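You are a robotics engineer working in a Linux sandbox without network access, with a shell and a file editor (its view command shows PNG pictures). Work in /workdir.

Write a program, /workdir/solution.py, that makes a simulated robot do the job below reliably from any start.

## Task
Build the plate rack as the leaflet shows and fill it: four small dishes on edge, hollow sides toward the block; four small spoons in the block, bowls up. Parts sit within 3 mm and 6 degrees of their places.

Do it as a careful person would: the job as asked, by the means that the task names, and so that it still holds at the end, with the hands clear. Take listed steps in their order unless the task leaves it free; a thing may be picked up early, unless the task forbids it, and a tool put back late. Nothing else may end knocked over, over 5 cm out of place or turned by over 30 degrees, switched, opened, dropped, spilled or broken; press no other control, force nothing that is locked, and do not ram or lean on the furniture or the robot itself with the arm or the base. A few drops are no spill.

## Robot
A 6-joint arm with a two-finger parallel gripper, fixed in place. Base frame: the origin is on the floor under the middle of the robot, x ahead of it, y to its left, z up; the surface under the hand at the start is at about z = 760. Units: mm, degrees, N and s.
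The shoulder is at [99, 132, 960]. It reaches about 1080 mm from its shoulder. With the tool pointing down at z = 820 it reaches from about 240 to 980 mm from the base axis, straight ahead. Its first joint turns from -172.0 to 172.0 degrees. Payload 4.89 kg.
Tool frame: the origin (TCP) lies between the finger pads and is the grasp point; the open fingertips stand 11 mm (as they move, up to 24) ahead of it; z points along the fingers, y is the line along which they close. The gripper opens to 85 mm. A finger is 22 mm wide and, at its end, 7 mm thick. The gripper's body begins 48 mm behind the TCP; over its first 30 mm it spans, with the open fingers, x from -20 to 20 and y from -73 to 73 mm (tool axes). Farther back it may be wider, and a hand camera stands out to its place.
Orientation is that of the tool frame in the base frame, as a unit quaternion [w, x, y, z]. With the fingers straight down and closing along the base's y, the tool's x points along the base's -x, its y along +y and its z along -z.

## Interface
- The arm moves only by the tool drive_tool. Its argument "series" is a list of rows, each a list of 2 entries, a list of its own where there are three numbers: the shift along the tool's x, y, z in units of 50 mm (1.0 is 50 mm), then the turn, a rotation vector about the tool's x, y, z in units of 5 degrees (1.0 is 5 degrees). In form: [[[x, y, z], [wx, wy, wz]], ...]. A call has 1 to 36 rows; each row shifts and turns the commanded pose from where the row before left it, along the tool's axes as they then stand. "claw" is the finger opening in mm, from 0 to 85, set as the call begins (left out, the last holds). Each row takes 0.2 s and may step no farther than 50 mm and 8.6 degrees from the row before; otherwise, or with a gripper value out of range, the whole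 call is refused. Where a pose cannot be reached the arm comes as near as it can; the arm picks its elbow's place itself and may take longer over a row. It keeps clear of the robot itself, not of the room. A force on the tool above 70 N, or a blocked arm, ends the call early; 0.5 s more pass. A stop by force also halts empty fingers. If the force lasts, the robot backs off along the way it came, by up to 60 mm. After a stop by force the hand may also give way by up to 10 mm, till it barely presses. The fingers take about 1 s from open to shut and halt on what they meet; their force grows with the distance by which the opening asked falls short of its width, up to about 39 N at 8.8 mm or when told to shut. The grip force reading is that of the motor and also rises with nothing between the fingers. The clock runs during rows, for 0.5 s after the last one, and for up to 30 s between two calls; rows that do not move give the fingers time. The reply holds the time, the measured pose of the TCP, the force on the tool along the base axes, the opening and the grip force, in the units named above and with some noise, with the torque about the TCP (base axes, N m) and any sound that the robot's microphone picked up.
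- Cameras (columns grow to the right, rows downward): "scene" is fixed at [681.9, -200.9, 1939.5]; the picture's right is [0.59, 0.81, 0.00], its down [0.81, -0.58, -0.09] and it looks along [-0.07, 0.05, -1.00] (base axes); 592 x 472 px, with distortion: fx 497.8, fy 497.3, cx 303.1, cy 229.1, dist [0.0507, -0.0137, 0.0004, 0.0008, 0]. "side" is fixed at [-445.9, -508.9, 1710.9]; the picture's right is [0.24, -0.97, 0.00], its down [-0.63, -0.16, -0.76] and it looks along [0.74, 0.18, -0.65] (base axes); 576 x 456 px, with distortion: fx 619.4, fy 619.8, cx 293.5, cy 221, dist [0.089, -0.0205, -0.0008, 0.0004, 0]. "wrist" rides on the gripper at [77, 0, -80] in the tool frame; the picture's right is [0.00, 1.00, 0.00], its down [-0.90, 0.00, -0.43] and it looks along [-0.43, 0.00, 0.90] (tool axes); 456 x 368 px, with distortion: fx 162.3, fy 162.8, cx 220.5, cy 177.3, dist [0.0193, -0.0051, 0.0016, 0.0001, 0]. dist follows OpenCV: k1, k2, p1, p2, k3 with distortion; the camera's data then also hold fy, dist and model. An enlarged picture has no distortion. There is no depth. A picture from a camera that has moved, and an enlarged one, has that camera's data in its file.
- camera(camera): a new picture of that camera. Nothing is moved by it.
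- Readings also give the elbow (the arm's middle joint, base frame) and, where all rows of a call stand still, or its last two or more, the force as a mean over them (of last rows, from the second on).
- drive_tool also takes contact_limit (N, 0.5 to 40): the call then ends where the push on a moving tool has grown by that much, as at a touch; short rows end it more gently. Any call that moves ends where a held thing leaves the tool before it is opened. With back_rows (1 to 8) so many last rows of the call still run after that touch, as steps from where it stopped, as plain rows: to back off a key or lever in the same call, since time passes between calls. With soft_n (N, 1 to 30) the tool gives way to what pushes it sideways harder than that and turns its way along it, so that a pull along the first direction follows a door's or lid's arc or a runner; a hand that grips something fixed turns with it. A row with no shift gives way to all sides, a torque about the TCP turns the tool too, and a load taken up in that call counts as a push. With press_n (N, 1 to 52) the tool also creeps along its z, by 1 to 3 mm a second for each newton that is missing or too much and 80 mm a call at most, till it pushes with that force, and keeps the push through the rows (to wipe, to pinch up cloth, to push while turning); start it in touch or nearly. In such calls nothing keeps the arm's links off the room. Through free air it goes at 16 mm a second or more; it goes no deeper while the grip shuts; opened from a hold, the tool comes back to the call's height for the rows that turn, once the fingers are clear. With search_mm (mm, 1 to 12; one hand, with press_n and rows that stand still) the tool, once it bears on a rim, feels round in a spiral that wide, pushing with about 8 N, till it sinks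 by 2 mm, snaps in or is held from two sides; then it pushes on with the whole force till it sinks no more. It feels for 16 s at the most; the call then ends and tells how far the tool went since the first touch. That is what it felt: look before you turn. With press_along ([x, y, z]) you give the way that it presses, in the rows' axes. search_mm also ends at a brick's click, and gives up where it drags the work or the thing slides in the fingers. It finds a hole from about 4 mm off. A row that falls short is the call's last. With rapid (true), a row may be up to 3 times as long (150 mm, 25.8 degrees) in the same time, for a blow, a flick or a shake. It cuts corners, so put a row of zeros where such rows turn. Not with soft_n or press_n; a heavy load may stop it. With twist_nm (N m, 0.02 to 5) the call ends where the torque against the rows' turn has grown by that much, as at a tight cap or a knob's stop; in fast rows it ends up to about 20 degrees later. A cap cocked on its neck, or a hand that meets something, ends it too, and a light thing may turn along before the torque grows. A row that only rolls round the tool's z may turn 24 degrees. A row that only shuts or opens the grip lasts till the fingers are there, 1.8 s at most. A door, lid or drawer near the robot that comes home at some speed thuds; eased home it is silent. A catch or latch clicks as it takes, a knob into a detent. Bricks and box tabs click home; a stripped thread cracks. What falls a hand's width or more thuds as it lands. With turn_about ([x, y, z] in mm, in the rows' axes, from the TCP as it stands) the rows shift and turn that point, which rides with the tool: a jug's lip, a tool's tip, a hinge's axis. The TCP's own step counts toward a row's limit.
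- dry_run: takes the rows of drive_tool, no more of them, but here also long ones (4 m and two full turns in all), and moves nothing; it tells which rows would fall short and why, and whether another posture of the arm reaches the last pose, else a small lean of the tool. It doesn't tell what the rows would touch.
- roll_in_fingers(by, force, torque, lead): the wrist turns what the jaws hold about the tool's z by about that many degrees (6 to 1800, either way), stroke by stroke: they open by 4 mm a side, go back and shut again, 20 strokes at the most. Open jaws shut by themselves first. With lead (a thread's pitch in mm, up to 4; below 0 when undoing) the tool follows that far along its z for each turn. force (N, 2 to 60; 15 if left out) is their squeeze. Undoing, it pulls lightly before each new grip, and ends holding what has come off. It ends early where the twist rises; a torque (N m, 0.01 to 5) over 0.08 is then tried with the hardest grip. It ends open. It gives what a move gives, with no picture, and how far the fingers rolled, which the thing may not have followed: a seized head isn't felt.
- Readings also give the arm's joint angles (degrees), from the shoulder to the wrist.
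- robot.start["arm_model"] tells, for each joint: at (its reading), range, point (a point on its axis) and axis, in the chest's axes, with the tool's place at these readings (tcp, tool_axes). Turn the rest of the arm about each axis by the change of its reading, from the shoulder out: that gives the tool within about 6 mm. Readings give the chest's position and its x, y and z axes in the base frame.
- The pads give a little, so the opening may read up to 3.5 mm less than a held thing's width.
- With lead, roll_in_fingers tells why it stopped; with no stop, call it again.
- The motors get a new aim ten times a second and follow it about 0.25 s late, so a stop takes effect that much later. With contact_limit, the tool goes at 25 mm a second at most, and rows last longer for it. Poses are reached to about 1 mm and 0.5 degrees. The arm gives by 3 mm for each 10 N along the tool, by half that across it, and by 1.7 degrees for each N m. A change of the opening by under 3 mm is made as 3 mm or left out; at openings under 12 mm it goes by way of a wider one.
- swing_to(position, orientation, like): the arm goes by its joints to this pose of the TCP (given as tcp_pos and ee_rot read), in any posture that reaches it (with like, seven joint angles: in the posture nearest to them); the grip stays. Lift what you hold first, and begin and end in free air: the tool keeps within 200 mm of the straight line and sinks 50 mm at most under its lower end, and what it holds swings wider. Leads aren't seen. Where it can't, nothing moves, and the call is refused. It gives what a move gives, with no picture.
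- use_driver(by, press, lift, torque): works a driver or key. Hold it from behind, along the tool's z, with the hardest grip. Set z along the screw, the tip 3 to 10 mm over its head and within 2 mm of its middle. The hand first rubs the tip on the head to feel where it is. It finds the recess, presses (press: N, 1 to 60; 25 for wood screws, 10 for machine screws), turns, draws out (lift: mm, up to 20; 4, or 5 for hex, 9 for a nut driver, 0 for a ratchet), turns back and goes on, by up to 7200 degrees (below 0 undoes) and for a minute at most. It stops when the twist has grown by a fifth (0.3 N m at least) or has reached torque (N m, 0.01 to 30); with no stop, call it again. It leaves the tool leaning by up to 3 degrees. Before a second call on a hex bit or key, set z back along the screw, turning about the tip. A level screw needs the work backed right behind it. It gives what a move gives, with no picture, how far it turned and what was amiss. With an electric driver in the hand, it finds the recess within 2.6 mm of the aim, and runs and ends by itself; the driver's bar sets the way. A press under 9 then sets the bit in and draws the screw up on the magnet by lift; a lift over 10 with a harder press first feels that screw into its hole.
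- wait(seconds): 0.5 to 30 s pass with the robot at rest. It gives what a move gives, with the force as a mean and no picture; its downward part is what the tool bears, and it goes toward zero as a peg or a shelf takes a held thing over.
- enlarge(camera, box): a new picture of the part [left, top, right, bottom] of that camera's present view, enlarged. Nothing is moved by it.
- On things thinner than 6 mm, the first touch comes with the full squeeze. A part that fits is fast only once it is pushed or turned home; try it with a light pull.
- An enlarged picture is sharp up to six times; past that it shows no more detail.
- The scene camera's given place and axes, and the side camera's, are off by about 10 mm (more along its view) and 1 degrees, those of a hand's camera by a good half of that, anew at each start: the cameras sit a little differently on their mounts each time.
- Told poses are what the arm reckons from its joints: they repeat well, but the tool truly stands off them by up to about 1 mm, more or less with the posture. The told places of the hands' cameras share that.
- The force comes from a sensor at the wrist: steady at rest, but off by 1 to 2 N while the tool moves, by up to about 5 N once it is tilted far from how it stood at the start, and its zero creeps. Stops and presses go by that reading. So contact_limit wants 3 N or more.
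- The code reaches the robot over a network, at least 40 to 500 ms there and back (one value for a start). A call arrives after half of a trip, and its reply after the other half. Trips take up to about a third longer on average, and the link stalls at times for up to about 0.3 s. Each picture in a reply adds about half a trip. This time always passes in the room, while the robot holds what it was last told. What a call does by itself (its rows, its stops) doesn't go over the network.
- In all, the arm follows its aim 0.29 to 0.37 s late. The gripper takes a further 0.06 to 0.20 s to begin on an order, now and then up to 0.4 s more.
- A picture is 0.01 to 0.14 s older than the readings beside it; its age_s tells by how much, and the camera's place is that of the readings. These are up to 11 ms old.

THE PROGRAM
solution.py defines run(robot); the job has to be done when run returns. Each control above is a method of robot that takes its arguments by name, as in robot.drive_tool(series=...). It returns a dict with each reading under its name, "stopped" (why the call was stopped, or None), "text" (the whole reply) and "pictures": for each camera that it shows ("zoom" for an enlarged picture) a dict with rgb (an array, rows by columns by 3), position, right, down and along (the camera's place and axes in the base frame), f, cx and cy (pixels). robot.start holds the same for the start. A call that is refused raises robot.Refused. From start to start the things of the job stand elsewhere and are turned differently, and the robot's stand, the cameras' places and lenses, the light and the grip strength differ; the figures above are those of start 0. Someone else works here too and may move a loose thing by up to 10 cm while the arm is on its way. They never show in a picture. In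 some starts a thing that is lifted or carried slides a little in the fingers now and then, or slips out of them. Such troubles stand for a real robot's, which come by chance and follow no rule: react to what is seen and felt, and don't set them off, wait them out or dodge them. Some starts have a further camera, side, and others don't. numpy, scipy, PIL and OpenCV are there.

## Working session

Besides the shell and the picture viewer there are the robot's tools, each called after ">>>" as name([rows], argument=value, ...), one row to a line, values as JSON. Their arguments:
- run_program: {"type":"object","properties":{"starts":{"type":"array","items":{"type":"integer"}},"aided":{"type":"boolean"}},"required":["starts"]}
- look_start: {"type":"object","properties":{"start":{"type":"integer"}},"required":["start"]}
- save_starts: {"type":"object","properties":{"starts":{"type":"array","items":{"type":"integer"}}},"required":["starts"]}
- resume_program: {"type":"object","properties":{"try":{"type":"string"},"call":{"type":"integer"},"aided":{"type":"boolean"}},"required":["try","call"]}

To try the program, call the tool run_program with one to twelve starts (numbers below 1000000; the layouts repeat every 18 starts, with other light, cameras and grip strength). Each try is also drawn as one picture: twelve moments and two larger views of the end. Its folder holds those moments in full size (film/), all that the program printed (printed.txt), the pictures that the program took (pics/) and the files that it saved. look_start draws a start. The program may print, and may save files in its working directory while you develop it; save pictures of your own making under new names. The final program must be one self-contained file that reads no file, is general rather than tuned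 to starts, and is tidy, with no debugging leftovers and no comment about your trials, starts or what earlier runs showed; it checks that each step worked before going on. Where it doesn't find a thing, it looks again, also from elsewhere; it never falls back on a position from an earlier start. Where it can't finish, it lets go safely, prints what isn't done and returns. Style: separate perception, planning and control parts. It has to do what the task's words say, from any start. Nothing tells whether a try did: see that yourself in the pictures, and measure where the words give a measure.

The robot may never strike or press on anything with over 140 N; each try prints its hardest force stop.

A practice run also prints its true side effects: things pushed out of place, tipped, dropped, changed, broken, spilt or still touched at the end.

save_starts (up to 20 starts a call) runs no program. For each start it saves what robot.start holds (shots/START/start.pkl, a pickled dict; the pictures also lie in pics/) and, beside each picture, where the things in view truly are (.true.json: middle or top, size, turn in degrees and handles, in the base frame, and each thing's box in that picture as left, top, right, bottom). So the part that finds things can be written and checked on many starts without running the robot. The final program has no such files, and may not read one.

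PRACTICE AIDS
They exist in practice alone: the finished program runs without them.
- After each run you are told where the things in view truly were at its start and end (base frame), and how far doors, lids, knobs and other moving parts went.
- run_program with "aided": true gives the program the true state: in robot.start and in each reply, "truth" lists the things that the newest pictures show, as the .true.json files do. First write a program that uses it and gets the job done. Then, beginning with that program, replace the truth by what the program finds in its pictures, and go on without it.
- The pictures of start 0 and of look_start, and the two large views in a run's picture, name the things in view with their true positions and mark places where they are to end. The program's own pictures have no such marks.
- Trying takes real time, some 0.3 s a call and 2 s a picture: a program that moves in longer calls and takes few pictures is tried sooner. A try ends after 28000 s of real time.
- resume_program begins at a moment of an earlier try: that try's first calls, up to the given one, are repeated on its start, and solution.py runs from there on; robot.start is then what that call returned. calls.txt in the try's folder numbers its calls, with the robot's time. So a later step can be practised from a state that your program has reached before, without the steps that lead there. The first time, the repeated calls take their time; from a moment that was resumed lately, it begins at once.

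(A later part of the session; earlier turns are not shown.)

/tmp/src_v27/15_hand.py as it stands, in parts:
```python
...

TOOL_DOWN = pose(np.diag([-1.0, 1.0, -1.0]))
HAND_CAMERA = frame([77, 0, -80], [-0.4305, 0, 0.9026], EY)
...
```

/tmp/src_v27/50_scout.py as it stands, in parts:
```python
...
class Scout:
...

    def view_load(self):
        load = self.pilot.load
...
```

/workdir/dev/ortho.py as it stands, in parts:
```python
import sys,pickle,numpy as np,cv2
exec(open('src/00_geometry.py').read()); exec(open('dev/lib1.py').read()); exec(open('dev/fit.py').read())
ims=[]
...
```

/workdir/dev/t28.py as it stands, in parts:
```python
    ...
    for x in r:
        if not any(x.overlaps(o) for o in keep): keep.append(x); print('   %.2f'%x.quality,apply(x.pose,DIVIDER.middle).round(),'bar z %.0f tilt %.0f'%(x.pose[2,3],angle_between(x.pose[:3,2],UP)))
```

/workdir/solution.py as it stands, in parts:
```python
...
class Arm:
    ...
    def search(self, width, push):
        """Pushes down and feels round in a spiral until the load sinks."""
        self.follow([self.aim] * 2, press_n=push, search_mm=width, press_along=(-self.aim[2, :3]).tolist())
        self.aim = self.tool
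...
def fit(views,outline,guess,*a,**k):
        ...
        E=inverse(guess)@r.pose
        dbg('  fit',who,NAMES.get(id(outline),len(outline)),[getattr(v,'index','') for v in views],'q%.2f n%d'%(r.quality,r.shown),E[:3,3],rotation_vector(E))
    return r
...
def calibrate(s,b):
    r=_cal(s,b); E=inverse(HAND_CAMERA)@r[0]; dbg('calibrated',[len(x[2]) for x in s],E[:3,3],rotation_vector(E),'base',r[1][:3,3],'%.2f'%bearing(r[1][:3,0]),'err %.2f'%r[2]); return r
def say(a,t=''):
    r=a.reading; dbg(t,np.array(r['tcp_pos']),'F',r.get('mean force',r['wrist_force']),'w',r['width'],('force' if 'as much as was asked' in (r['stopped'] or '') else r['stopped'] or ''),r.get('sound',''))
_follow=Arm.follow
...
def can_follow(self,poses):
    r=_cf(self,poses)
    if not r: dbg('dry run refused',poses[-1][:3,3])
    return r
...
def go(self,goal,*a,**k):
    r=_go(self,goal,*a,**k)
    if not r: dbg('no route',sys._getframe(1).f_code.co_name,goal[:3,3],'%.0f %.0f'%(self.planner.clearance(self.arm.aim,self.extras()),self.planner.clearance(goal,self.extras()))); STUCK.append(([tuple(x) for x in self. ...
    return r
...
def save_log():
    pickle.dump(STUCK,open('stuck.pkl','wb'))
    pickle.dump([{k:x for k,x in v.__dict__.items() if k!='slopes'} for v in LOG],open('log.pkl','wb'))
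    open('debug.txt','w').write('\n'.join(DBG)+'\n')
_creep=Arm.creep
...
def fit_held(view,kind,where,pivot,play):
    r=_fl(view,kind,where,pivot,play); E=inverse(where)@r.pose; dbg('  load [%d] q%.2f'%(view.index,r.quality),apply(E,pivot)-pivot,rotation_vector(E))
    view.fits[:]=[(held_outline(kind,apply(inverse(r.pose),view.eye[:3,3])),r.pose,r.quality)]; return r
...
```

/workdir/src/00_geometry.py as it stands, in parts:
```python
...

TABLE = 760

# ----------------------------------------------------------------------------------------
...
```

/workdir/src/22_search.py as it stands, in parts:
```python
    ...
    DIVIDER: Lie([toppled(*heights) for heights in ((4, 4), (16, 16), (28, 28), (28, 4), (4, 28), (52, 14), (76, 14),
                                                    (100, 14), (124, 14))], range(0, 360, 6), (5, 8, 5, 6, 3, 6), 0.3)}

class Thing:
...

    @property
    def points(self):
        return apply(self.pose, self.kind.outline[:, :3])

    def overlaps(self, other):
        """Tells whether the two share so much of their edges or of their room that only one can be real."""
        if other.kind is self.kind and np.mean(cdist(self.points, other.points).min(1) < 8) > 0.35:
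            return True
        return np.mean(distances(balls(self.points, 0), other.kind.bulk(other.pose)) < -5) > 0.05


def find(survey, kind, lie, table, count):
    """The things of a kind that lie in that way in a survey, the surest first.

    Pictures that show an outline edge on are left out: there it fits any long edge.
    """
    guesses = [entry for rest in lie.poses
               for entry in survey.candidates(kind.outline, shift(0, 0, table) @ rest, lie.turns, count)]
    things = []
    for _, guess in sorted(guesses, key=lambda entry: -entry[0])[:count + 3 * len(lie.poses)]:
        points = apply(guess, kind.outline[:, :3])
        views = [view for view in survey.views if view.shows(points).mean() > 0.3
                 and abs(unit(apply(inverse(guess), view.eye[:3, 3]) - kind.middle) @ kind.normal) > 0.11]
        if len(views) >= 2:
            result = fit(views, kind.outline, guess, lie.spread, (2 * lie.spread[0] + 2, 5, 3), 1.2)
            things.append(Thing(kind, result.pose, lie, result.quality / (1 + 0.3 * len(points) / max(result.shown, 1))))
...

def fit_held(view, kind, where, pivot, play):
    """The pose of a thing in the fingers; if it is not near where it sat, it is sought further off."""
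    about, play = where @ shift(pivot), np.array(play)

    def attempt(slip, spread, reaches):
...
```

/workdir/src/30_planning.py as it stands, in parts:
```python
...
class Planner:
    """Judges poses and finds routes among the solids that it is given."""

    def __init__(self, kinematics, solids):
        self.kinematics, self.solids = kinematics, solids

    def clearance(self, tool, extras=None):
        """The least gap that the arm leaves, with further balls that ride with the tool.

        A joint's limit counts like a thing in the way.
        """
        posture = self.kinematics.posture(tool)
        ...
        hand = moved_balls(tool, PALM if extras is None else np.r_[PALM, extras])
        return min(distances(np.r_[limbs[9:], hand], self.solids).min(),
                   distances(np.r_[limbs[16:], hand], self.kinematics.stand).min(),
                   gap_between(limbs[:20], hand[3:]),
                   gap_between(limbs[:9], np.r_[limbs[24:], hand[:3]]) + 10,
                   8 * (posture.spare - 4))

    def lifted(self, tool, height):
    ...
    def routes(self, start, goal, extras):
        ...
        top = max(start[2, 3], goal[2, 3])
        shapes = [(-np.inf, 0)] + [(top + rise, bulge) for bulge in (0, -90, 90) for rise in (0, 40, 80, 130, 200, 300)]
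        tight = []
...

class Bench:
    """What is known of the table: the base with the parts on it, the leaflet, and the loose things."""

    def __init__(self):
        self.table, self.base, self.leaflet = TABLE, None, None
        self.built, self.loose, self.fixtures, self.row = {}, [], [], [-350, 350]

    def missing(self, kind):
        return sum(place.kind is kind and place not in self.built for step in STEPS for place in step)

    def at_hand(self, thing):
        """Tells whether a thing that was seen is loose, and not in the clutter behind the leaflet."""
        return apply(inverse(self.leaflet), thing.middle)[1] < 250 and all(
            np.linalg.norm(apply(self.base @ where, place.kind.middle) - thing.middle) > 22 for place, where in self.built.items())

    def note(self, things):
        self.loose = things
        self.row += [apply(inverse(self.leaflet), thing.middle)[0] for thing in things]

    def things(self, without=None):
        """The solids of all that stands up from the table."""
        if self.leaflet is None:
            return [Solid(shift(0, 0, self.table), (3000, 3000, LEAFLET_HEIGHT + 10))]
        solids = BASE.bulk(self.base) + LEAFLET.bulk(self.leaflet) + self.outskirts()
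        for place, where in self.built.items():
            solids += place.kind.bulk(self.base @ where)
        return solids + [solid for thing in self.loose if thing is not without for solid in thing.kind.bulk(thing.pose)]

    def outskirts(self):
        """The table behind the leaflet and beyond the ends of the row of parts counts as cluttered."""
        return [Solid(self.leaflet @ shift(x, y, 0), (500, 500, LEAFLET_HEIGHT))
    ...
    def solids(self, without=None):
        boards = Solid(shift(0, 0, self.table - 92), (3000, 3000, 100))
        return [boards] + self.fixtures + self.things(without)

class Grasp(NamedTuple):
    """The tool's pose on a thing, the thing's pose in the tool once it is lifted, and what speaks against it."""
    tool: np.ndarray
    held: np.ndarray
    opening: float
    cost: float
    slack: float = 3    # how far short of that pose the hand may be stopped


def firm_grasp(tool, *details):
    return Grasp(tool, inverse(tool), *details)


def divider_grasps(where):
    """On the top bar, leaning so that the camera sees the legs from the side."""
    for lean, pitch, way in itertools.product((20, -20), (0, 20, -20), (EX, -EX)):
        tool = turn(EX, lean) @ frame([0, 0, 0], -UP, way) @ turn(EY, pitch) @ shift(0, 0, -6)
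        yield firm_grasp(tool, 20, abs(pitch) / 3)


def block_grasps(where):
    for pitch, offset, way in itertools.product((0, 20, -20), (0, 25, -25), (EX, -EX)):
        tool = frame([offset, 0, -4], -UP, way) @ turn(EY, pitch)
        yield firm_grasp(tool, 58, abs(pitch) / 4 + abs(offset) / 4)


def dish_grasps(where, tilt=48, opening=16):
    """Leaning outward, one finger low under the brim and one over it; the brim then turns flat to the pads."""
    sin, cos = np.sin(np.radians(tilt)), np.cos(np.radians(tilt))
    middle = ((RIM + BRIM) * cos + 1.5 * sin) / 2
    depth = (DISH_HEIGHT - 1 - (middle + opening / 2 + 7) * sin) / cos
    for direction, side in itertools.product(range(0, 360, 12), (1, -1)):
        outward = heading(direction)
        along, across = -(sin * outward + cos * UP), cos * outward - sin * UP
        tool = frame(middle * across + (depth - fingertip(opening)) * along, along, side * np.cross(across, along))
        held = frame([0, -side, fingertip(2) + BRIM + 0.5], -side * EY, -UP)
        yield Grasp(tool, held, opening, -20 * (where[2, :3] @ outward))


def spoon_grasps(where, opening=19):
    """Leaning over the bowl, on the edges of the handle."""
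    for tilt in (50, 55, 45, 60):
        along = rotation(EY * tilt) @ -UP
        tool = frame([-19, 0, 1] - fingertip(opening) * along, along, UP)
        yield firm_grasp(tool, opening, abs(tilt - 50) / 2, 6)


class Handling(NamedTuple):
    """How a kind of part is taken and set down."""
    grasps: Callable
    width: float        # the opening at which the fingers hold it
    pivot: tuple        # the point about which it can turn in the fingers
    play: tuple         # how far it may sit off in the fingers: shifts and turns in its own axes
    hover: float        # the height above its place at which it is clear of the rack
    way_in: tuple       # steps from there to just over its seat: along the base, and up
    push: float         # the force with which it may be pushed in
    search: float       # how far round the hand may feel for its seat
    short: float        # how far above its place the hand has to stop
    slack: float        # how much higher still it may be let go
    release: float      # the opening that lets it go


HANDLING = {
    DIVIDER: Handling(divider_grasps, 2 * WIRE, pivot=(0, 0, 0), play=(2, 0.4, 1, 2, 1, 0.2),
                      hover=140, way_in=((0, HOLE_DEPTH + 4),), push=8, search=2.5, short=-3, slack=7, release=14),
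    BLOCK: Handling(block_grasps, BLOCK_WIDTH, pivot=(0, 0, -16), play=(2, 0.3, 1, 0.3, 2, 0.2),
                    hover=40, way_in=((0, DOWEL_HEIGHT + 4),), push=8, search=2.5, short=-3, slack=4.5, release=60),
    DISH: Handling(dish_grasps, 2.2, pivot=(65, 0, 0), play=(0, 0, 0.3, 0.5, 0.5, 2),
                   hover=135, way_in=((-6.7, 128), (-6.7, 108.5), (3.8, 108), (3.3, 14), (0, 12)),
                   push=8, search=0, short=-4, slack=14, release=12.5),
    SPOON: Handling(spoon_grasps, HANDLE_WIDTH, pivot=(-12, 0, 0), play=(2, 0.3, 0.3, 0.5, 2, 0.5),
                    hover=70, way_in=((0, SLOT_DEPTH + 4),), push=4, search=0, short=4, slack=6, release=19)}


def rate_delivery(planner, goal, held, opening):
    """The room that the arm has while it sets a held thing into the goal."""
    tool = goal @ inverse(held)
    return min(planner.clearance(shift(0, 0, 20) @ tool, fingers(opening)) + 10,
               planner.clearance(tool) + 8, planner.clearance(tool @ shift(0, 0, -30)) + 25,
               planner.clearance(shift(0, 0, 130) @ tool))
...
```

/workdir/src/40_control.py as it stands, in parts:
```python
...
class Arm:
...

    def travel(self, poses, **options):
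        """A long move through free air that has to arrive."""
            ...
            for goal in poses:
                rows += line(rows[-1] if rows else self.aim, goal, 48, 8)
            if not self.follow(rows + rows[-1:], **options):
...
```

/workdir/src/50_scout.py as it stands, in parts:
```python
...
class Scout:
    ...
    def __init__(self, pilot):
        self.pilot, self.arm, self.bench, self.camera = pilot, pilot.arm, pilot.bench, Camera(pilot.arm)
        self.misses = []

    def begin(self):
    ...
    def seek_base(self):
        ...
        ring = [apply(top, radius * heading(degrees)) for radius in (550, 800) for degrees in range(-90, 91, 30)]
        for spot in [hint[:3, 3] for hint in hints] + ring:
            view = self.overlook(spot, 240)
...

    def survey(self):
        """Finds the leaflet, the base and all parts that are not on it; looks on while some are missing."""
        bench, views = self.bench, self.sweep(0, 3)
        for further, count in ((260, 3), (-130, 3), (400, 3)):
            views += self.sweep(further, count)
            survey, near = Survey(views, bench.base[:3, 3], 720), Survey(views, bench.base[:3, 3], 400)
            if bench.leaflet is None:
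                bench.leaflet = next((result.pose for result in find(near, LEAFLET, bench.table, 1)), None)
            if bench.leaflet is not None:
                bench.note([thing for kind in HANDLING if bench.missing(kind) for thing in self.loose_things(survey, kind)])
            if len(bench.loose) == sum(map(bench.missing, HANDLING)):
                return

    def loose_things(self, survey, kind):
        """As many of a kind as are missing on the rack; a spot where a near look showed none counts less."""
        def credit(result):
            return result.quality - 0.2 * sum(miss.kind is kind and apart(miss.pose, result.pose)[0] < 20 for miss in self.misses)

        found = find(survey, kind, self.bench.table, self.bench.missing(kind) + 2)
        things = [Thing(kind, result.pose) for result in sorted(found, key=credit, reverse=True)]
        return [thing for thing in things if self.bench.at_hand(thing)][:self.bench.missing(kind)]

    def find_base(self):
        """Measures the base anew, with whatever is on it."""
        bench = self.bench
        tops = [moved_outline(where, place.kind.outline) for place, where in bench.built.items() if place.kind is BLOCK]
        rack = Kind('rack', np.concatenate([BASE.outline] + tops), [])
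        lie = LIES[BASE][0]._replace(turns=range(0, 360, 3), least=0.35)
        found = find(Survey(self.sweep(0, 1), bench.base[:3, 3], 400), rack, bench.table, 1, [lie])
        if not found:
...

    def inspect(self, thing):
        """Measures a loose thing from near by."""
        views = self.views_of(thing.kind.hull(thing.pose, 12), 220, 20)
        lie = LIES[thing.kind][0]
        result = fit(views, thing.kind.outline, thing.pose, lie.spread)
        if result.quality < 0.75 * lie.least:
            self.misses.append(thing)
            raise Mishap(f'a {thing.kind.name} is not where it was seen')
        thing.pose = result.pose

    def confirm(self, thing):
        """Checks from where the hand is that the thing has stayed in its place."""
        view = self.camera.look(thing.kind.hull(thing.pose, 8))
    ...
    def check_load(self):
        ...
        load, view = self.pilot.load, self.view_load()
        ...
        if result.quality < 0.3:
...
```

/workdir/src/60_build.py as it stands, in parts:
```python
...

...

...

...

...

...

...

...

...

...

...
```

```bash
cd /workdir; python3 - <<'EOF'
def sub(path,old,new,count=1):
    s=open(path).read(); assert old in s,(path,old); open(path,'w').write(s.replace(old,new,count))
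P='src/22_search.py'
sub(P,'''range(0, 360, 6), (5, 8, 5, 6, 3, 6), 0.3)}''','''range(0, 360, 6), (5, 8, 5, 6, 3, 6), 0.42),
    SPOON: Lie([shift(0, 0, 3), shift(0, 0, 11)] + [shift(0, 0, 15) @ turn(EY, degrees) for degrees in (-12, 12)],
               range(0, 360, 5), (4, 3, 5, 0, 5, 3), 0.52)}''')
sub(P,'''def fit_held(view, kind, where, pivot, play):
    """The pose of a thing in the fingers; if it is not near where it sat, it is sought further off."""
    about, play = where @ shift(pivot), np.array(play)
''','''def fit_held(view, kind, where, play):
    """The pose of a thing in the fingers; if it is not near where it sat, it is sought further off."""
    pads = apply(inverse(where) @ view.tool, [[0, 0, fingertip(0) - 6]])
    about, play = where @ shift(kind.outline[cdist(pads, kind.outline[:, :3]).argmin(), :3]), np.array(play)
''')
P='src/30_planning.py'
sub(P,'''    """Judges poses and finds routes among the solids that it is given."""

    def __init__(self, kinematics, solids):
        self.kinematics, self.solids = kinematics, solids

    def clearance(self, tool, extras=None):
        """The least gap that the arm leaves, with further balls that ride with the tool.

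        A joint's limit counts like a thing in the way.
        """''','''    """Judges poses and finds routes among the solids that it is given, for the arm and its load."""

    def __init__(self, kinematics, solids, load=None):
        self.kinematics, self.solids, self.load = kinematics, solids, load

    def clearance(self, tool, extras=None):
        """The least gap that the arm leaves, with further balls that ride with the tool.

        A joint's limit counts like a thing in the way.  The load's gap counts twice, so that it is carried low.
        """''')
sub(P,'''        return min(distances(np.r_[limbs[9:], hand], self.solids).min(),
                   distances(np.r_[limbs[16:], hand], self.kinematics.stand).min(),
                   gap_between(limbs[:20], hand[3:]),
                   gap_between(limbs[:9], np.r_[limbs[24:], hand[:3]]) + 10,
                   8 * (posture.spare - 4))
''','''        gaps = [distances(np.r_[limbs[9:], hand], self.solids).min(),
                distances(np.r_[limbs[16:], hand], self.kinematics.stand).min(),
                gap_between(limbs[:20], hand[3:]),
                gap_between(limbs[:9], np.r_[limbs[24:], hand[:3]]) + 10,
                8 * (posture.spare - 4)]
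        if self.load:
            carried = moved_balls(tool @ self.load.pose, self.load.kind.balls)
            gaps += [2 * distances(carried, self.solids + self.kinematics.stand).min(), gap_between(limbs[:20], carried)]
        return min(gaps)
''')
sub(P,"for rise in (0, 40, 80, 130, 200, 300)]","for rise in (0, 20, 45, 80, 130, 200, 300)]")
s=open(P).read()
a=s.index('class Bench:'); b=s.index('    def things(self, without=None):')
s=s[:a]+'''class Bench:
    """What is known of the table: the base with the parts on it, the leaflet, and the loose things."""

    def __init__(self):
        self.table, self.base, self.leaflet = TABLE, None, None
        self.built, self.loose, self.fixtures, self.row = {}, [], [], [-350, 350]
        self.dropped, self.phantoms, self.failed_grasps = set(), [], []

    def free_places(self, kind):
        return [place for step in STEPS for place in step if place.kind is kind and place not in self.built]

    def doubts(self, thing):
        """How often a near look showed no such thing there."""
        return sum(other.kind is thing.kind and apart(other.pose, thing.pose)[0] < 20 for other in self.phantoms)

    def lacks(self, kind):
        return sum(thing.kind is kind and not self.doubts(thing) for thing in self.loose) < len(self.free_places(kind))

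    def admit(self, things):
        """Takes up those of the things, which are of one kind, that are likeliest to be real and meant for the rack."""
        others = [Thing(BASE, self.base), Thing(LEAFLET, self.leaflet)]
        others += [Thing(place.kind, self.base @ where) for place, where in self.built.items()]
        for thing in sorted(things, key=lambda thing: thing.lie.least - thing.quality + 0.2 * self.doubts(thing)):
            aside, behind, _ = apply(inverse(self.leaflet), thing.points.mean(0))
            wanted = sum(other.kind is thing.kind for other in self.loose) <= len(self.free_places(thing.kind))
            if wanted and behind < 250 and not any(thing.overlaps(other) for other in others + self.loose):
                self.loose.append(thing)
                self.row.append(aside)

'''+s[b:]
a=s.index('class Grasp(NamedTuple):'); b=s.index('def block_grasps')
s=s[:a]+'''class Grasp(NamedTuple):
    """The tool's pose on a thing, the thing's pose in the tool once it is lifted, and what speaks against it."""
    tool: np.ndarray
    held: np.ndarray
    opening: float
    cost: float
    slack: float = 3    # how far short of that pose the hand may be stopped


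def firm_grasp(tool, *details):
    return Grasp(tool, inverse(tool), *details)


def divider_grasps(where):
    """On the top bar, leaning so that the camera sees the legs from the side; one that lies is pinched from above."""
    def on_bar(spot, lean, pitch, way, depth):
        return shift(spot) @ turn(EX, lean) @ frame([0, 0, 0], -UP, way) @ turn(EY, pitch) @ shift(0, 0, depth - fingertip(0))

    for side, way in itertools.product((1, -1), (EX, -EX)):
        for pitch in (0, 20, -20):
            yield firm_grasp(on_bar([0, 0, 0], 20 * side, pitch, way, 18), 20, abs(pitch) / 3)
        for lean in (35, 45, 60):
            yield firm_grasp(on_bar([0, 0, 0], lean * side, 0, way, 10), 16, lean / 5)
        for x, z, lean in itertools.product((0, 28, -28), (0, -CROSSBAR), range(50, 131, 10)):
            tool = on_bar([x, 0, z], lean * side, 0, way, 8)
            slant = angle_between((where @ tool)[:3, 2], -UP)
            if slant < 35:
                yield firm_grasp(tool, 16, 14 + slant / 2 + abs(x) / 7 - z / 20, 6.3)


def divider_rests():
    """Flat on the base with the top bar jutting out over an edge, where a finger can get under it."""
    edges = [([x, 75 * side, WIRE], side * EY) for x in (70, 35, 0, -35, -70) for side in (1, -1)]
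    edges += [([150 * side, 0, WIRE], side * EX) for side in (1, -1)]
    return [frame(edge + jut * outward, outward, np.cross(outward, UP)) for edge, outward in edges for jut in (22, 33)]


'''+s[b:]
a=s.index('def spoon_grasps')
s=s[:a]+'''def spoon_grasps(where, opening=19):
    """Leaning over the bowl, on the edges of the handle; on a flat top the fingers' corners will do."""
    for tilt in (50, 55, 45, 60):
        along = rotation(EY * tilt) @ -UP
        tool = frame([-19, 0, 1] - fingertip(opening) * along, along, UP)
        for twin in SPOON.twins:
            if (where @ twin)[2, 2] > 0:
                yield firm_grasp(twin @ tool, opening, abs(tilt - 50) / 2, (FINGER_WIDTH / 2 * along[0] + 0.5) / along[2])


class Handling(NamedTuple):
    """How a kind of part is taken and set down."""
    grasps: Callable
    width: float        # the opening at which the fingers hold it
    play: tuple         # how far it may sit off in the fingers: shifts and turns in its own axes
    hover: float        # the height above its place at which it is clear of the rack
    way_in: tuple       # steps from there to just over its seat: along the base, and up
    push: float         # the force with which it may be pushed in
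    search: float       # how far round the hand may feel for its seat
    short: float        # how far above its place the hand has to stop
    slack: float        # how much higher still it may be let go
    release: float      # the opening that lets it go
    nip: float = 0      # the opening to which the fingers shut until it has begun to rise
    lift: float = 35    # how far it is raised before it is carried
    rests: tuple = ()   # poses on the base in which it can be laid down to be taken anew


HANDLING = {
    DIVIDER: Handling(divider_grasps, 2 * WIRE, play=(2, 0.4, 1, 2, 1, 0.2), hover=30, way_in=((0, HOLE_DEPTH + 4),),
                      push=8, search=2.5, short=-3, slack=7, release=14, rests=divider_rests()),
    BLOCK: Handling(block_grasps, BLOCK_WIDTH, play=(2, 0.3, 1, 0.3, 2, 0.2), hover=30, way_in=((0, DOWEL_HEIGHT + 4),),
                    push=8, search=2.5, short=-3, slack=4.5, release=60),
    DISH: Handling(dish_grasps, 2.2, play=(0, 0, 0.3, 0.5, 0.5, 2),
                   hover=135, way_in=((-6.7, 128), (-6.7, 108.5), (3.8, 108), (3.3, 14), (0, 12)),
                   push=8, search=0, short=-4, slack=16, release=12.5, nip=7.5, lift=115),
    SPOON: Handling(spoon_grasps, HANDLE_WIDTH - 0.5, play=(2, 0.3, 0.3, 0.5, 2, 0.5), hover=70, way_in=((0, SLOT_DEPTH + 4),),
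                    push=4, search=0, short=4, slack=6, release=19)}


class Plan(NamedTuple):
    """A grasp, and the pose on the base to which it brings the thing: its place, or else a rest."""
    merit: float
    grasp: Grasp
    goal: np.ndarray
    direct: bool


class GraspPlanner:
    """Finds the ways to take one loose thing."""

    def __init__(self, kinematics, bench, thing):
        self.kinematics, self.bench, self.thing, self.kind = kinematics, bench, thing, thing.kind
        self.planner, self.others = Planner(kinematics, bench.solids(thing)), bench.things(thing)

    def room_to_take(self, where, grasp):
        tool, clearance = where @ grasp.tool, self.planner.clearance
        shallow = tool @ shift(0, 0, -grasp.slack)
        if apply(shallow, finger_corners(grasp.opening))[:, 2].min() < min(self.bench.table + BOARD, self.kind.lowest(where)) - 1:
            return -np.inf
        return min(clearance(tool) + 8, clearance(tool @ shift(0, 0, -40)), clearance(shift(0, 0, 130) @ tool),
                   2 * distances(moved_balls(shallow, fingers(grasp.opening)), self.others).min() + 16)

    def room_to_set(self, tool, grasp):
        clearance = self.planner.clearance
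        return min(clearance(shift(0, 0, 20) @ tool, fingers(grasp.opening)) + 10, clearance(tool) + 8,
                   clearance(tool @ shift(0, 0, -30)) + 25, clearance(shift(0, 0, 130) @ tool))

    def between(self, where, goals, direct):
        """The plans that bring the thing from a pose to one of the goals, the best first."""
        plans = []
        for grasp in HANDLING[self.kind].grasps(where) if goals else []:
            taking, room = where @ grasp.tool, self.room_to_take(where, grasp)
            failures = sum(np.max(apart(taking, tool) / np.array([25, 8])) < 1 for tool in self.bench.failed_grasps)
            for goal in [goal @ twin for goal in goals for twin in self.kind.twins] if room > 4 else []:
                setting = self.bench.base @ goal @ inverse(grasp.held)
                least = min(room, self.room_to_set(setting, grasp), 28)
                if least > 4:
                    first, last = (self.kinematics.posture(tool).angles[1:] for tool in (taking, setting))
                    effort = np.abs(last - first).sum() / 50 + (abs(first[2]) + abs(last[2])) / 100
                    plans.append(Plan(least - effort - grasp.cost - 12 * failures, grasp, goal, direct))
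        return sorted(plans, key=lambda plan: -plan.merit)

    def gap(self, goal, solids):
        return distances(moved_balls(self.bench.base @ goal, self.kind.balls), solids).min()

    def plans(self, place):
        """The plans for a place; a thing that no good grasp takes there goes to a rest from which one does."""
        loose = [solid for thing in self.bench.loose if thing is not self.thing for solid in thing.kind.bulk(thing.pose)]
        goals = [place.pose] if self.gap(place.pose, loose) > 0 else []
        plans = self.between(self.thing.pose, goals, True)
        if plans and plans[0].merit > -8:
            return plans
        onward = [(plan.merit, rest) for rest in HANDLING[self.kind].rests if self.gap(shift(0, 0, 5) @ rest, self.others) > 3
                  for plan in self.between(self.bench.base @ rest, goals, True)[:1]]
        rests = [rest for _, rest in sorted(onward, key=lambda entry: -entry[0])[:4]]
        return sorted(plans + self.between(self.thing.pose, rests, False), key=lambda plan: -plan.merit)
'''
s=s.replace("boards = Solid(shift(0, 0, self.table - 92), (3000, 3000, 100))","boards = Solid(shift(0, 0, self.table + BOARD - 100), (3000, 3000, 100))")
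open(P,'w').write(s)
sub('src/00_geometry.py','TABLE = 760\n','TABLE, BOARD = 760, 8   # the height of the table, and that of the boards which may lie on it\n')
sub('src/15_hand.py','''TOOL_DOWN =''','''FINGER_WIDTH, FINGER_THICKNESS = 22, 7
TOOL_DOWN =''')
open('src/15_hand.py','a').write('''

def finger_corners(opening):
    outside = opening / 2 + FINGER_THICKNESS
    return corners([-FINGER_WIDTH / 2, FINGER_WIDTH / 2], [-outside, outside], [fingertip(opening)])
''')

P='src/40_control.py'
sub(P,'''    def travel(self, poses, **options):''','''    def travel(self, poses, step=48, **options):''')
sub(P,"goal, 48, 8)","goal, step, 8)")
s=open(P).read(); a=s.index('    @property\n    def planner(self):')
s=s[:a]+'''    @property
    def planner(self):
        return Planner(self.kinematics, self.bench.solids(), self.load)

    def extras(self, opening=None):
        """The balls that cover the fingers, as they are and at another opening."""
        return np.concatenate([fingers(width) for width in (self.arm.opening, opening) if width is not None])

    def go(self, goal, opening=None):
        """Tells whether there was a route to the goal."""
        options = {'step': 20} if self.load else {} if opening is None else {'claw': opening}
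        for poses in itertools.islice(self.planner.routes(self.arm.aim, goal, self.extras(opening)), 4):
            if self.arm.can_follow(poses):
                self.arm.travel(poses, **options)
                return True
        return False

    def withdraw(self, goal):
        """Goes straight toward the goal for as long as the arm itself has room."""
        clearance = Planner(self.kinematics, self.bench.solids()).clearance
        self.arm.follow(list(itertools.takewhile(lambda tool: clearance(tool) > -25, line(self.arm.aim, goal, 9, 2))))

    def rise(self):
        self.withdraw(self.planner.lifted(self.arm.aim, min(self.bench.table + 300, self.arm.aim[2, 3] + 130)))
'''
open(P,'w').write(s)

P='src/50_scout.py'
s=open(P).read()
s=s.replace("        self.misses = []\n","")
s=s.replace("for spot in [hint[:3, 3] for hint in hints] + ring:","for spot in [hint[:3, 3] for _, hint in hints] + ring:")
a=s.index('    def survey(self):'); b=s.index('    def find_base(self):')
s=s[:a]+'''    def survey(self):
        """Finds the leaflet and all parts that are not on the base; looks on while some are lacking."""
        bench, views = self.bench, self.sweep(0, 3)
        for further in (260, -130, 400):
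            views += self.sweep(further, 3)
            if bench.leaflet is None:
                found = find(Survey(views, bench.base[:3, 3], 400), LEAFLET, LAID_OUT[LEAFLET], bench.table, 5)
                bench.leaflet = found[0].pose if found else None
            if bench.leaflet is not None:
                self.take_stock(Survey(views, bench.base[:3, 3], 720))
                if not any(map(bench.lacks, HANDLING)):
                    return
        if bench.leaflet is None:
            raise Mishap('the leaflet was not found')

    def take_stock(self, survey):
        """Lists the loose things; the plainest kinds come first, and rule out others in their room."""
        bench = self.bench
        bench.loose = []
        for kind in filter(bench.free_places, (BLOCK, DISH, SPOON, DIVIDER)):
            found = find(survey, kind, LAID_OUT[kind], bench.table, 16)
            bench.admit(found)
            if kind in FALLEN and (kind in bench.dropped or bench.lacks(kind)):
                bench.loose = [thing for thing in bench.loose if thing.kind is not kind]
                bench.admit(found + find(survey, kind, FALLEN[kind], bench.table, 10))

'''+s[b:]
s=s.replace('''        lie = LIES[BASE][0]._replace(turns=range(0, 360, 3), least=0.35)
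        found = find(Survey(self.sweep(0, 1), bench.base[:3, 3], 400), rack, bench.table, 1, [lie])''','''        lie = LAID_OUT[BASE]._replace(turns=range(0, 360, 3), least=0.35)
        found = find(Survey(self.sweep(0, 1), bench.base[:3, 3], 400), rack, lie, bench.table, 5)''')
a=s.index('    def inspect(self, thing):'); b=s.index('    def confirm(self, thing):')
s=s[:a]+'''    def inspect(self, thing):
        """Measures a loose thing from near by; tells whether it is there."""
        views = self.views_of(thing.kind.hull(thing.pose, 12), 220, 20)
        result = fit(views, thing.kind.outline, thing.pose, thing.lie.spread)
        if result.quality < 0.75 * thing.lie.least:
            self.bench.loose.remove(thing)
            self.bench.phantoms.append(thing)
            return False
        thing.pose = result.pose
        return True

'''+s[b:]
s=s.replace("view.tool @ load.pose, HANDLING[load.kind].pivot, HANDLING[load.kind].play)","view.tool @ load.pose, HANDLING[load.kind].play)")
open(P,'w').write(s)

P='src/60_build.py'
s=open(P).read()
s=s.replace("self.seat = self.origin = None","self.plan = self.origin = None")
s=s.replace("                self.fill(place)\n        self.rise()","                self.fill(place)\n        self.pilot.rise()")
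a=s.index('    def fill(self, place):'); b=s.index('    def deliver(self, place):')
s=s[:a]+'''    def fill(self, place):
        for attempt in range(10):
            try:
                if attempt:
                    self.recover(give_back=attempt % 3 == 0)
                if place not in self.bench.built:
                    self.bring(place)
                self.check(place)
                return
            except Mishap as mishap:
                print(f'{place.kind.name.capitalize()}: {mishap}.')
        raise Mishap(f'a {place.kind.name} could not be set in')

    def bring(self, place):
        if not self.pilot.load:
            self.pick(place)
        if not self.plan.direct:
            self.lay_down()
            self.pick(place)
        if not self.plan.direct:
            raise Mishap('no grasp takes it to its place')
        self.deliver(place)
        self.release(place)

    def holds(self):
        load = self.pilot.load
        return load is not None and abs(self.arm.opening - HANDLING[load.kind].width) < 2

    def recover(self, give_back):
        """Gets clear, and looks anew at whatever may have changed."""
        arm, pilot = self.arm, self.pilot
        arm.rest()
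        if pilot.load and arm.opening < 1:
            self.bench.dropped.add(pilot.load.kind)
            pilot.load = None
        if not pilot.load and arm.aim[2, 3] < self.bench.table + 300:
            self.let_go(arm.opening + 10)
        pilot.rise()
        self.scout.find_base()
        if pilot.load and (give_back or not self.holds()):
            self.give_back()
        if not pilot.load:
            self.scout.survey()

    def let_go(self, opening):
        self.arm.grip(min(opening, 85))
        self.pilot.load = None
        self.pilot.withdraw(self.arm.aim @ shift(0, 0, -45))

    def give_back(self):
        """Sets the load down where it was taken."""
        handling = HANDLING[self.pilot.load.kind]
        if not self.pilot.go(shift(0, 0, handling.lift + 15) @ self.origin):
            raise Mishap('no way was found to put it back')
        self.arm.creep(self.origin)
        self.bench.dropped.add(self.pilot.load.kind)
        self.let_go(max(handling.release, self.arm.opening + 8))

    def plans(self, thing, place):
        return GraspPlanner(self.pilot.kinematics, self.bench, thing).plans(place)

    def pick(self, place):
        """Takes a fallen part if there is one, else the nearest that can be taken."""
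        bench = self.bench
        for thing in sorted((thing for thing in bench.loose if thing.kind is place.kind), key=lambda thing: (
                bench.doubts(thing), thing.lie is LAID_OUT[thing.kind], apart(thing.pose, bench.base)[0])):
            if self.scout.inspect(thing):
                for self.plan in self.plans(thing, place)[:8]:
                    if self.pilot.go(thing.pose @ self.plan.grasp.tool @ shift(0, 0, -40), self.plan.grasp.opening):
                        return self.take(thing, self.plan.grasp)
            elif bench.lacks(place.kind):
                raise Mishap('one is not where it was seen')
        raise Mishap('none can be taken')

    def take(self, thing, grasp):
        arm, bench, handling, tool = self.arm, self.bench, HANDLING[thing.kind], thing.pose @ grasp.tool
        self.scout.confirm(thing)
        near = tool @ shift(0, 0, -fingertip(grasp.opening) - 4)
        arm.move(near, 8)
        arm.settle(near, [[0, 0, fingertip(grasp.opening)]])
        bench.failed_grasps.append(tool)
        if not arm.creep(tool, grasp.slack):
            raise Mishap('the fingers met something beside it')
        arm.grip(handling.nip)
        held = shift((inverse(arm.tool) @ tool)[:3, 3] * [1, 0, 1]) @ grasp.held
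        self.pilot.load, self.origin = Thing(thing.kind, held), arm.tool
        bench.loose.remove(thing)
        if thing.lie is LAID_OUT[DIVIDER]:
            bench.fixtures.append(SOCKETS._replace(pose=thing.pose @ SOCKETS.pose))
        if not arm.move(shift(0, 0, 25) @ arm.aim, 5, contact_limit=12) and arm.opening > 1:
            self.pilot.load = None
            raise Mishap('it is caught on something')
        if handling.nip:
            arm.grip(0)
        arm.move(shift(0, 0, handling.lift - 25) @ arm.aim, 15)
        if not self.holds():
            raise Mishap('it is not in the fingers as it should be')
        bench.failed_grasps.pop()
        self.scout.check_load()

    def lay_down(self):
        """Lays the load on its rest."""
        load, rest = self.pilot.load, self.bench.base @ self.plan.goal
        for _ in range(2):
            if not self.pilot.go(shift(0, 0, 28) @ rest @ inverse(load.pose)):
                raise Mishap('no way was found to lay it down')
            self.scout.check_load()
        self.arm.creep(shift(0, 0, -1) @ rest @ inverse(load.pose), push=4)
        self.let_go(self.plan.grasp.opening)
        self.bench.loose.append(Thing(load.kind, rest, FALLEN[load.kind]))

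'''+s[b:]
s=s.replace("@ self.seat @ inverse","@ self.plan.goal @ inverse").replace("built[place] = self.seat","built[place] = self.plan.goal")
s=s.replace('''        if handling.hover > up + 60:
            self.scout.check_load()
            if not (self.pilot.go(carrying(along, handling.hover)) and self.pilot.go(carrying(along, up + 10))):
                raise Mishap('no way was found to lower it')
''','')
s=s.replace('''        self.bench.built[place] = self.plan.goal
''','''        self.bench.built[place] = self.plan.goal
        if not self.bench.free_places(place.kind):
            self.bench.loose = [thing for thing in self.bench.loose if thing.kind is not place.kind]
''')
s=s.replace('''                self.rise()
                self.give_back()
            self.rise()''','''                self.pilot.rise()
                self.give_back()
            self.pilot.rise()''')
s=s.replace("""        left = [f'{builder.bench.missing(kind)} x {kind.name}' for kind in HANDLING if builder.bench.missing(kind)]""",
"""        left = [f'{len(places)} x {places[0].kind.name}' for places in map(builder.bench.free_places, HANDLING) if places]""")
open(P,'w').write(s)
EOF
grep -n "missing\|LIES\|self.rise\|\.middle\|extras()" src/*.py | cut -c1-170
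```

```text
src/10_parts.py:73:        self.middle = (outline[:, :3].min(0) + outline[:, :3].max(0)) / 2
src/22_search.py:114:                 and abs(unit(apply(inverse(guess), view.eye[:3, 3]) - kind.middle) @ kind.normal) > 0.11]
src/50_scout.py:50:            for tool in self.pilot.planner.circuit(self.camera.mount, bench.base[:3, 3], distance, self.pilot.extras()):
```

```bash
cd /workdir; python3 - <<'EOF'
def sub(path,old,new,count=1):
    s=open(path).read(); assert old in s,(path,old); open(path,'w').write(s.replace(old,new,count))
P='src/30_planning.py'
sub(P,"self.dropped, self.phantoms, self.failed_grasps = set(), [], []","self.phantoms, self.failed_grasps = [], []")
P='src/50_scout.py'
sub(P,'''    def survey(self):
        """Finds the leaflet and all parts that are not on the base; looks on while some are lacking."""''','''    def survey(self, upset=None):
        """Finds the leaflet and the loose parts, of which one kind may have fallen; looks on while some are lacking."""''')
sub(P,"self.take_stock(Survey(views, bench.base[:3, 3], 720))","self.take_stock(Survey(views, bench.base[:3, 3], 720), upset)")
sub(P,"def take_stock(self, survey):","def take_stock(self, survey, upset):")
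sub(P,"(kind in bench.dropped or bench.lacks(kind))","(kind is upset or bench.lacks(kind))")
P='src/60_build.py'
sub(P,"self.recover(give_back=attempt % 3 == 0)","self.recover(place, give_back=attempt % 3 == 0)")
sub(P,"def recover(self, give_back):","def recover(self, place, give_back):")
sub(P,'''        if pilot.load and arm.opening < 1:
            self.bench.dropped.add(pilot.load.kind)
''','''        if arm.opening < 1:
''')
sub(P,"            self.scout.survey()\n","            self.scout.survey(upset=place.kind)\n")
sub(P,"        self.bench.dropped.add(self.pilot.load.kind)\n","")
sub(P,'''        if not arm.move(shift(0, 0, 25) @ arm.aim, 5, contact_limit=12) and arm.opening > 1:
            self.pilot.load = None
            raise Mishap('it is caught on something')''','''        if not arm.move(shift(0, 0, 25) @ arm.aim, 5, contact_limit=12):
            self.pilot.load = None
            raise Mishap('it does not come up')''')
EOF
cat > dev/hooks.py <<'EOF'


import pickle,sys,time,random,base64,zlib
np.set_printoptions(precision=2,suppress=True,linewidth=170)
U=unit([-1,-1,0]); V=unit([1,-1,0])
STUCK=[]; LOG=[]; DBG=[]; ARM=[None]; CALLS=[0]; CHECKPOINTS=[]; RESUME=None
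DROPS={}; DROP=[None]; RNG=random.Random(); ONLY=None; EXTRA=None
KINDS={k.name:k for k in (BASE,LEAFLET,DIVIDER,BLOCK,DISH,SPOON)}; PLACES=[p for s in STEPS for p in s]
def dbg(*a): DBG.append('t%.0f '%(ARM[0].reading['clock'] if ARM[0] else 0)+' '.join(str(x) for x in a))
class Counting:
    def __init__(s,r): s.r=r
    def __getattr__(s,n):
        x=getattr(s.r,n)
        if n in('start','Refused'): return x
        def f(*a,**k): CALLS[0]+=1; return x(*a,**k)
        return f
_look=Camera.look
def look(self,points=None):
    v=_look(self,points); v.clock=self.arm.reading['clock']; v.fits=[]; v.index=len(LOG); v.caller=sys._getframe(1).f_code.co_name; v.caller=sys._getframe(2).f_code.co_name if v.caller=='view_load' else v.caller; LOG.append(v); return v
Camera.look=look
_init=Arm.__init__
def init(self,robot): _init(self,robot); ARM[0]=self
Arm.__init__=init
NAMES={id(k.outline):k.name for k in KINDS.values()}
_fit=fit
def fit(views,outline,guess,*a,**k):
    r=_fit(views,outline,guess,*a,**k); who=sys._getframe(1).f_code.co_name
    if who not in('find','attempt'):
        for v in views:
            if hasattr(v,'fits') and len(v.fits)<40: v.fits.append((outline,r.pose,r.quality))
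        E=inverse(guess)@r.pose
        dbg('  fit',who,NAMES.get(id(outline),len(outline)),[getattr(v,'index','') for v in views],'q%.2f n%d'%(r.quality,r.shown),E[:3,3],rotation_vector(E),*((r.pose[:3,3].round(),'tilt %.0f'%angle_between(r.pose[:3,2],UP)) if who=='inspect' else ()))
    return r
_stock=Scout.take_stock
def take_stock(self,*a):
    t=time.process_time(); _stock(self,*a)
    dbg('  stock %.0fs'%(time.process_time()-t),' '.join('%s%s %.2f(%d,%d,%d)'%(x.kind.name[:3],'' if x.lie is LAID_OUT.get(x.kind) else '*',x.quality,*x.pose[:3,3]) for x in self.bench.loose))
Scout.take_stock=take_stock
_cal=calibrate
def calibrate(s,b):
    r=_cal(s,b); E=inverse(HAND_CAMERA)@r[0]; dbg('calibrated',[len(x[2]) for x in s],E[:3,3],rotation_vector(E),'base',r[1][:3,3],'%.2f'%bearing(r[1][:3,0]),'err %.2f'%r[2]); return r
def say(a,t=''):
    r=a.reading; dbg(t,np.array(r['tcp_pos']),'F',r.get('mean force',r['wrist_force']),'w',r['width'],('force' if 'as much as was asked' in (r['stopped'] or '') else (r['stopped'] or '')[:50]),r.get('sound',''))
_follow=Arm.follow
def follow(self,poses,**k):
    if DROP[0] is not None and len(poses)>1 and 'search_mm' not in k and 'claw' not in k:
        lengths=np.cumsum([sum(apart(a,b)) for a,b in zip([self.aim]+poses,poses)]); n=int(np.searchsorted(lengths,DROP[0])); DROP[0]-=lengths[-1]
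        if DROP[0]<0:
            DROP[0]=None; _follow(self,poses[:n],**k); p=self.aim[:3,3].round()
            _follow(self,poses[n:n+4],claw=min(self.opening+9,85)); _follow(self,[self.aim],claw=0); _follow(self,[self.aim])
            self.reading['stopped']='the held thing left the tool (made)'; self.aim=self.tool; print('DROP made at',p); return False
    r=_follow(self,poses,**k)
    if (not r and ('contact_limit' not in k or 'left' in self.reading['stopped']) and 'search_mm' not in k) or self.reading.get('sound'): say(self,'  stop '+str(k))
    return r
Arm.follow=follow
_cf=Arm.can_follow
def can_follow(self,poses):
    r=_cf(self,poses)
    if not r: dbg('dry run refused',poses[-1][:3,3])
    return r
Arm.can_follow=can_follow
_go=Pilot.go
def go(self,goal,*a,**k):
    r=_go(self,goal,*a,**k)
    if not r: dbg('no route',sys._getframe(1).f_code.co_name,goal[:3,3],'%.0f %.0f'%(self.planner.clearance(self.arm.aim,self.extras()),self.planner.clearance(goal,self.extras()))); STUCK.append(([tuple(x) for x in self.bench.solids()],self.arm.aim,goal,self.extras(*a),self.load and (self.load.kind.name,self.load.pose)))
    return r
Pilot.go=go
def save_log():
    pickle.dump(STUCK,open('stuck.pkl','wb')); pickle.dump(CHECKPOINTS,open('checkpoints.pkl','wb'))
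    pickle.dump([{k:x for k,x in v.__dict__.items() if k!='slopes'} for v in LOG],open('log.pkl','wb'))
    open('debug.txt','w').write('\n'.join(DBG)+'\n')
_creep=Arm.creep
def creep(self,goal,*a,**k):
    r=_creep(self,goal,*a,**k); dbg('  creep',r,self.tool[:3,3]-goal[:3,3],'F',self.reading['wrist_force']); return r
Arm.creep=creep
_grip=Arm.grip
def grip(self,o):
    if o>9: DROP[0]=None
    _grip(self,o); say(self,'grip %g'%o)
    if sys._getframe(1).f_code.co_name=='take' and DROP[0] is None and o==HANDLING[TAKEN[0]].nip:
        n,p,lo,hi=DROPS.get(TAKEN[0].name,(0,0,0,0))
        if n and RNG.random()<p: DROPS[TAKEN[0].name]=(n-1,p,lo,hi); DROP[0]=RNG.uniform(lo,hi)
Arm.grip=grip
TAKEN=[None]
def pack(t): return (t.kind.name,t.pose,None if t.lie is None else t.lie is LAID_OUT.get(t.kind),t.quality)
def unpack(x): k=KINDS[x[0]]; return Thing(k,x[1],None if x[2] is None else (LAID_OUT if x[2] else FALLEN)[k],x[3])
def checkpoint(b,what):
    e=b.bench
    CHECKPOINTS.append(dict(call=CALLS[0],what=what,clock=b.arm.reading['clock'],kin={k:([tuple(s) for s in x] if k=='stand' else x) for k,x in b.pilot.kinematics.__dict__.items()},mount=b.scout.camera.mount,
        table=e.table,base=e.base,leaflet=e.leaflet,built={PLACES.index(p):w for p,w in e.built.items()},loose=[pack(t) for t in e.loose],fixtures=[tuple(s) for s in e.fixtures],row=list(e.row),
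        phantoms=[pack(t) for t in e.phantoms],failed=list(e.failed_grasps),load=b.pilot.load and pack(b.pilot.load),origin=b.origin,plan=b.plan and (b.plan.merit,tuple(b.plan.grasp),*b.plan[2:])))
    return '#%d'%(len(CHECKPOINTS)-1)
for _n in ('pick','take','lay_down','deliver','release','recover'):
    def _wrap(f,n):
        def g(self,*a,**k):
            if n=='take': TAKEN[0]=a[0].kind
            dbg('==',n,a[0].kind.name if a else '','w',self.arm.opening,checkpoint(self,n) if n in('pick','recover') else '',
                *(('merit %.0f'%self.plan.merit,'direct' if self.plan.direct else 'rest %s'%self.plan.goal[:2,3],'z',self.plan.grasp.tool[:3,2],'at',self.plan.grasp.tool[:3,3].round()) if n=='take' else ()))
            r=f(self,*a,**k)
            if n=='release' and EXTRA: EXTRA(self,*a)
            return r
        return g
    setattr(Builder,_n,_wrap(getattr(Builder,_n),_n))
def restore(b,c):
    e=b.bench; e.table,e.base,e.leaflet,e.row,e.failed_grasps=c['table'],c['base'],c['leaflet'],c['row'],c['failed']
    e.built={PLACES[i]:w for i,w in c['built'].items()}; e.loose=[unpack(x) for x in c['loose']]; e.phantoms=[unpack(x) for x in c['phantoms']]; e.fixtures=[Solid(*s) for s in c['fixtures']]
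    b.scout.camera.mount=c['mount']; b.pilot.load=c['load'] and unpack(c['load']); b.origin=c['origin']; b.plan=c['plan'] and Plan(c['plan'][0],Grasp(*c['plan'][1]),*c['plan'][2:])
_run=run
def run(robot):
    RNG.seed(str(robot.start['tcp_pos'])+str(DROPS))
    if RESUME:
        c=pickle.loads(zlib.decompress(base64.b64decode(RESUME))); CALLS[0]=c['call']
        def kin(self,start): self.__dict__.update(c['kin']); self.stand=[Solid(*s) for s in self.stand]
        Kinematics.__init__=kin; Scout.begin=lambda self:None
        _b=Builder.build; _f=Builder.fill; todo=[c['what']=='recover']
        def build(self): restore(self,c); _b(self)
        def fill(self,place):
            if PLACES.index(place) in c['built'] and c['built'].pop(PLACES.index(place)) is not None and place in self.bench.built: return
            if todo[0]:
                todo[0]=False
                try: self.recover(place,False)
                except Mishap as m: print(m)
            _f(self,place)
        Builder.build=build; Builder.fill=fill
    if ONLY:
        _o=Builder.ordered; Builder.ordered=lambda self,step:_o(self,step) if step[0].kind.name in ONLY else []
    try: _run(Counting(robot))
    finally: save_log()
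_fl=fit_held
def fit_held(view,kind,where,play):
    r=_fl(view,kind,where,play); E=inverse(where)@r.pose; p=apply(inverse(where)@view.tool,[0,0,18]); dbg('  load [%d] q%.2f'%(view.index,r.quality),apply(E,p)-p,rotation_vector(E))
    view.fits[:]=[(held_outline(kind,apply(inverse(r.pose),view.eye[:3,3])),r.pose,r.quality)]; return r
_search=Arm.search
def search(self,*a): p=self.tool[:3,3]; _search(self,*a); dbg('  search',self.tool[:3,3]-p)
Arm.search=search
_print=print
def print(*a): dbg('!!',*a); _print('t%.0f'%ARM[0].reading['clock'],*a)
EOF
cat > dev/resume.py <<'EOF'
"""dev/resume.py RUN checkpoint [experiment.py]: builds solution.py for resume_program"""
import pickle,sys,base64,zlib,os
c=pickle.load(open(f'/workdir/runs/{sys.argv[1]}/checkpoints.pkl','rb'))[int(sys.argv[2])]
open('/tmp/resume.py','w').write((open(sys.argv[3]).read() if len(sys.argv)>3 else '')+'\nRESUME=%r\n'%base64.b64encode(zlib.compress(pickle.dumps(c))))
os.system('/workdir/dev/mk.sh /tmp/resume.py'); print('call',c['call'],c['what'],'clock',c['clock'])
os.system(f"grep -E '^ *({c['call']-1}|{c['call']}|{c['call']+1})\\b' /workdir/runs/{sys.argv[1]}/calls.txt | cut -c1-90")
EOF
cat > dev/x1.py <<'EOF'

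DROPS={'divider':(3,0.7,15,380)}; ONLY=['divider']
EOF
cat > dev/t29.py <<'EOF'
exec(open('dev/t7.py').read().split('if __name__==')[0])
EOF
sed -n 1,40p dev/t7.py | cut -c1-220; head -5 runs/027_start27/calls.txt | cut -c1-150; dev/mk.sh dev/x1.py
```

```text
exec(open('dev/tools.py').read().split("if __name__")[0])
def truth(s):
    out={}
    for f in glob.glob(f'/workdir/shots/{s%18}/pics/*.true.json'):
        for t in json.load(open(f))['things']: out[(t['name'],tuple(t['centre']))]=t
    return list(out.values())
if __name__=='__main__':
  ims=[]
  for s,i in ((13,3),(13,4),(3,4),(2,4)):
    L=load(f'018_start{s}'); T=truth(s)
    o=min((np.array(t['centre']) for t in T if t['name']=='wire divider'),key=lambda c:c@U)-213*U; o[2]=760
    F=frame(o+69*U+89*V,UP,U)@SHEET
    xx,yy=np.meshgrid(np.arange(-240,240,.6),np.arange(320,-20,-.6))
    im=sample(L[i].rgb,L[i].project(apply(F,np.dstack([xx,yy,0*xx])))).copy()
    for x in range(-200,201,50):
        for y in range(0,301,50): cv2.circle(im,(int((x+240)/.6),int((320-y)/.6)),2,(0,255,0),-1)
    ims.append(im)
  show(ims,cols=2)
1 1.6 s drive_tool
2 2.0 s camera
3 3.3 s dry_run
4 7.3 s drive_tool
5 7.7 s enlarge
```

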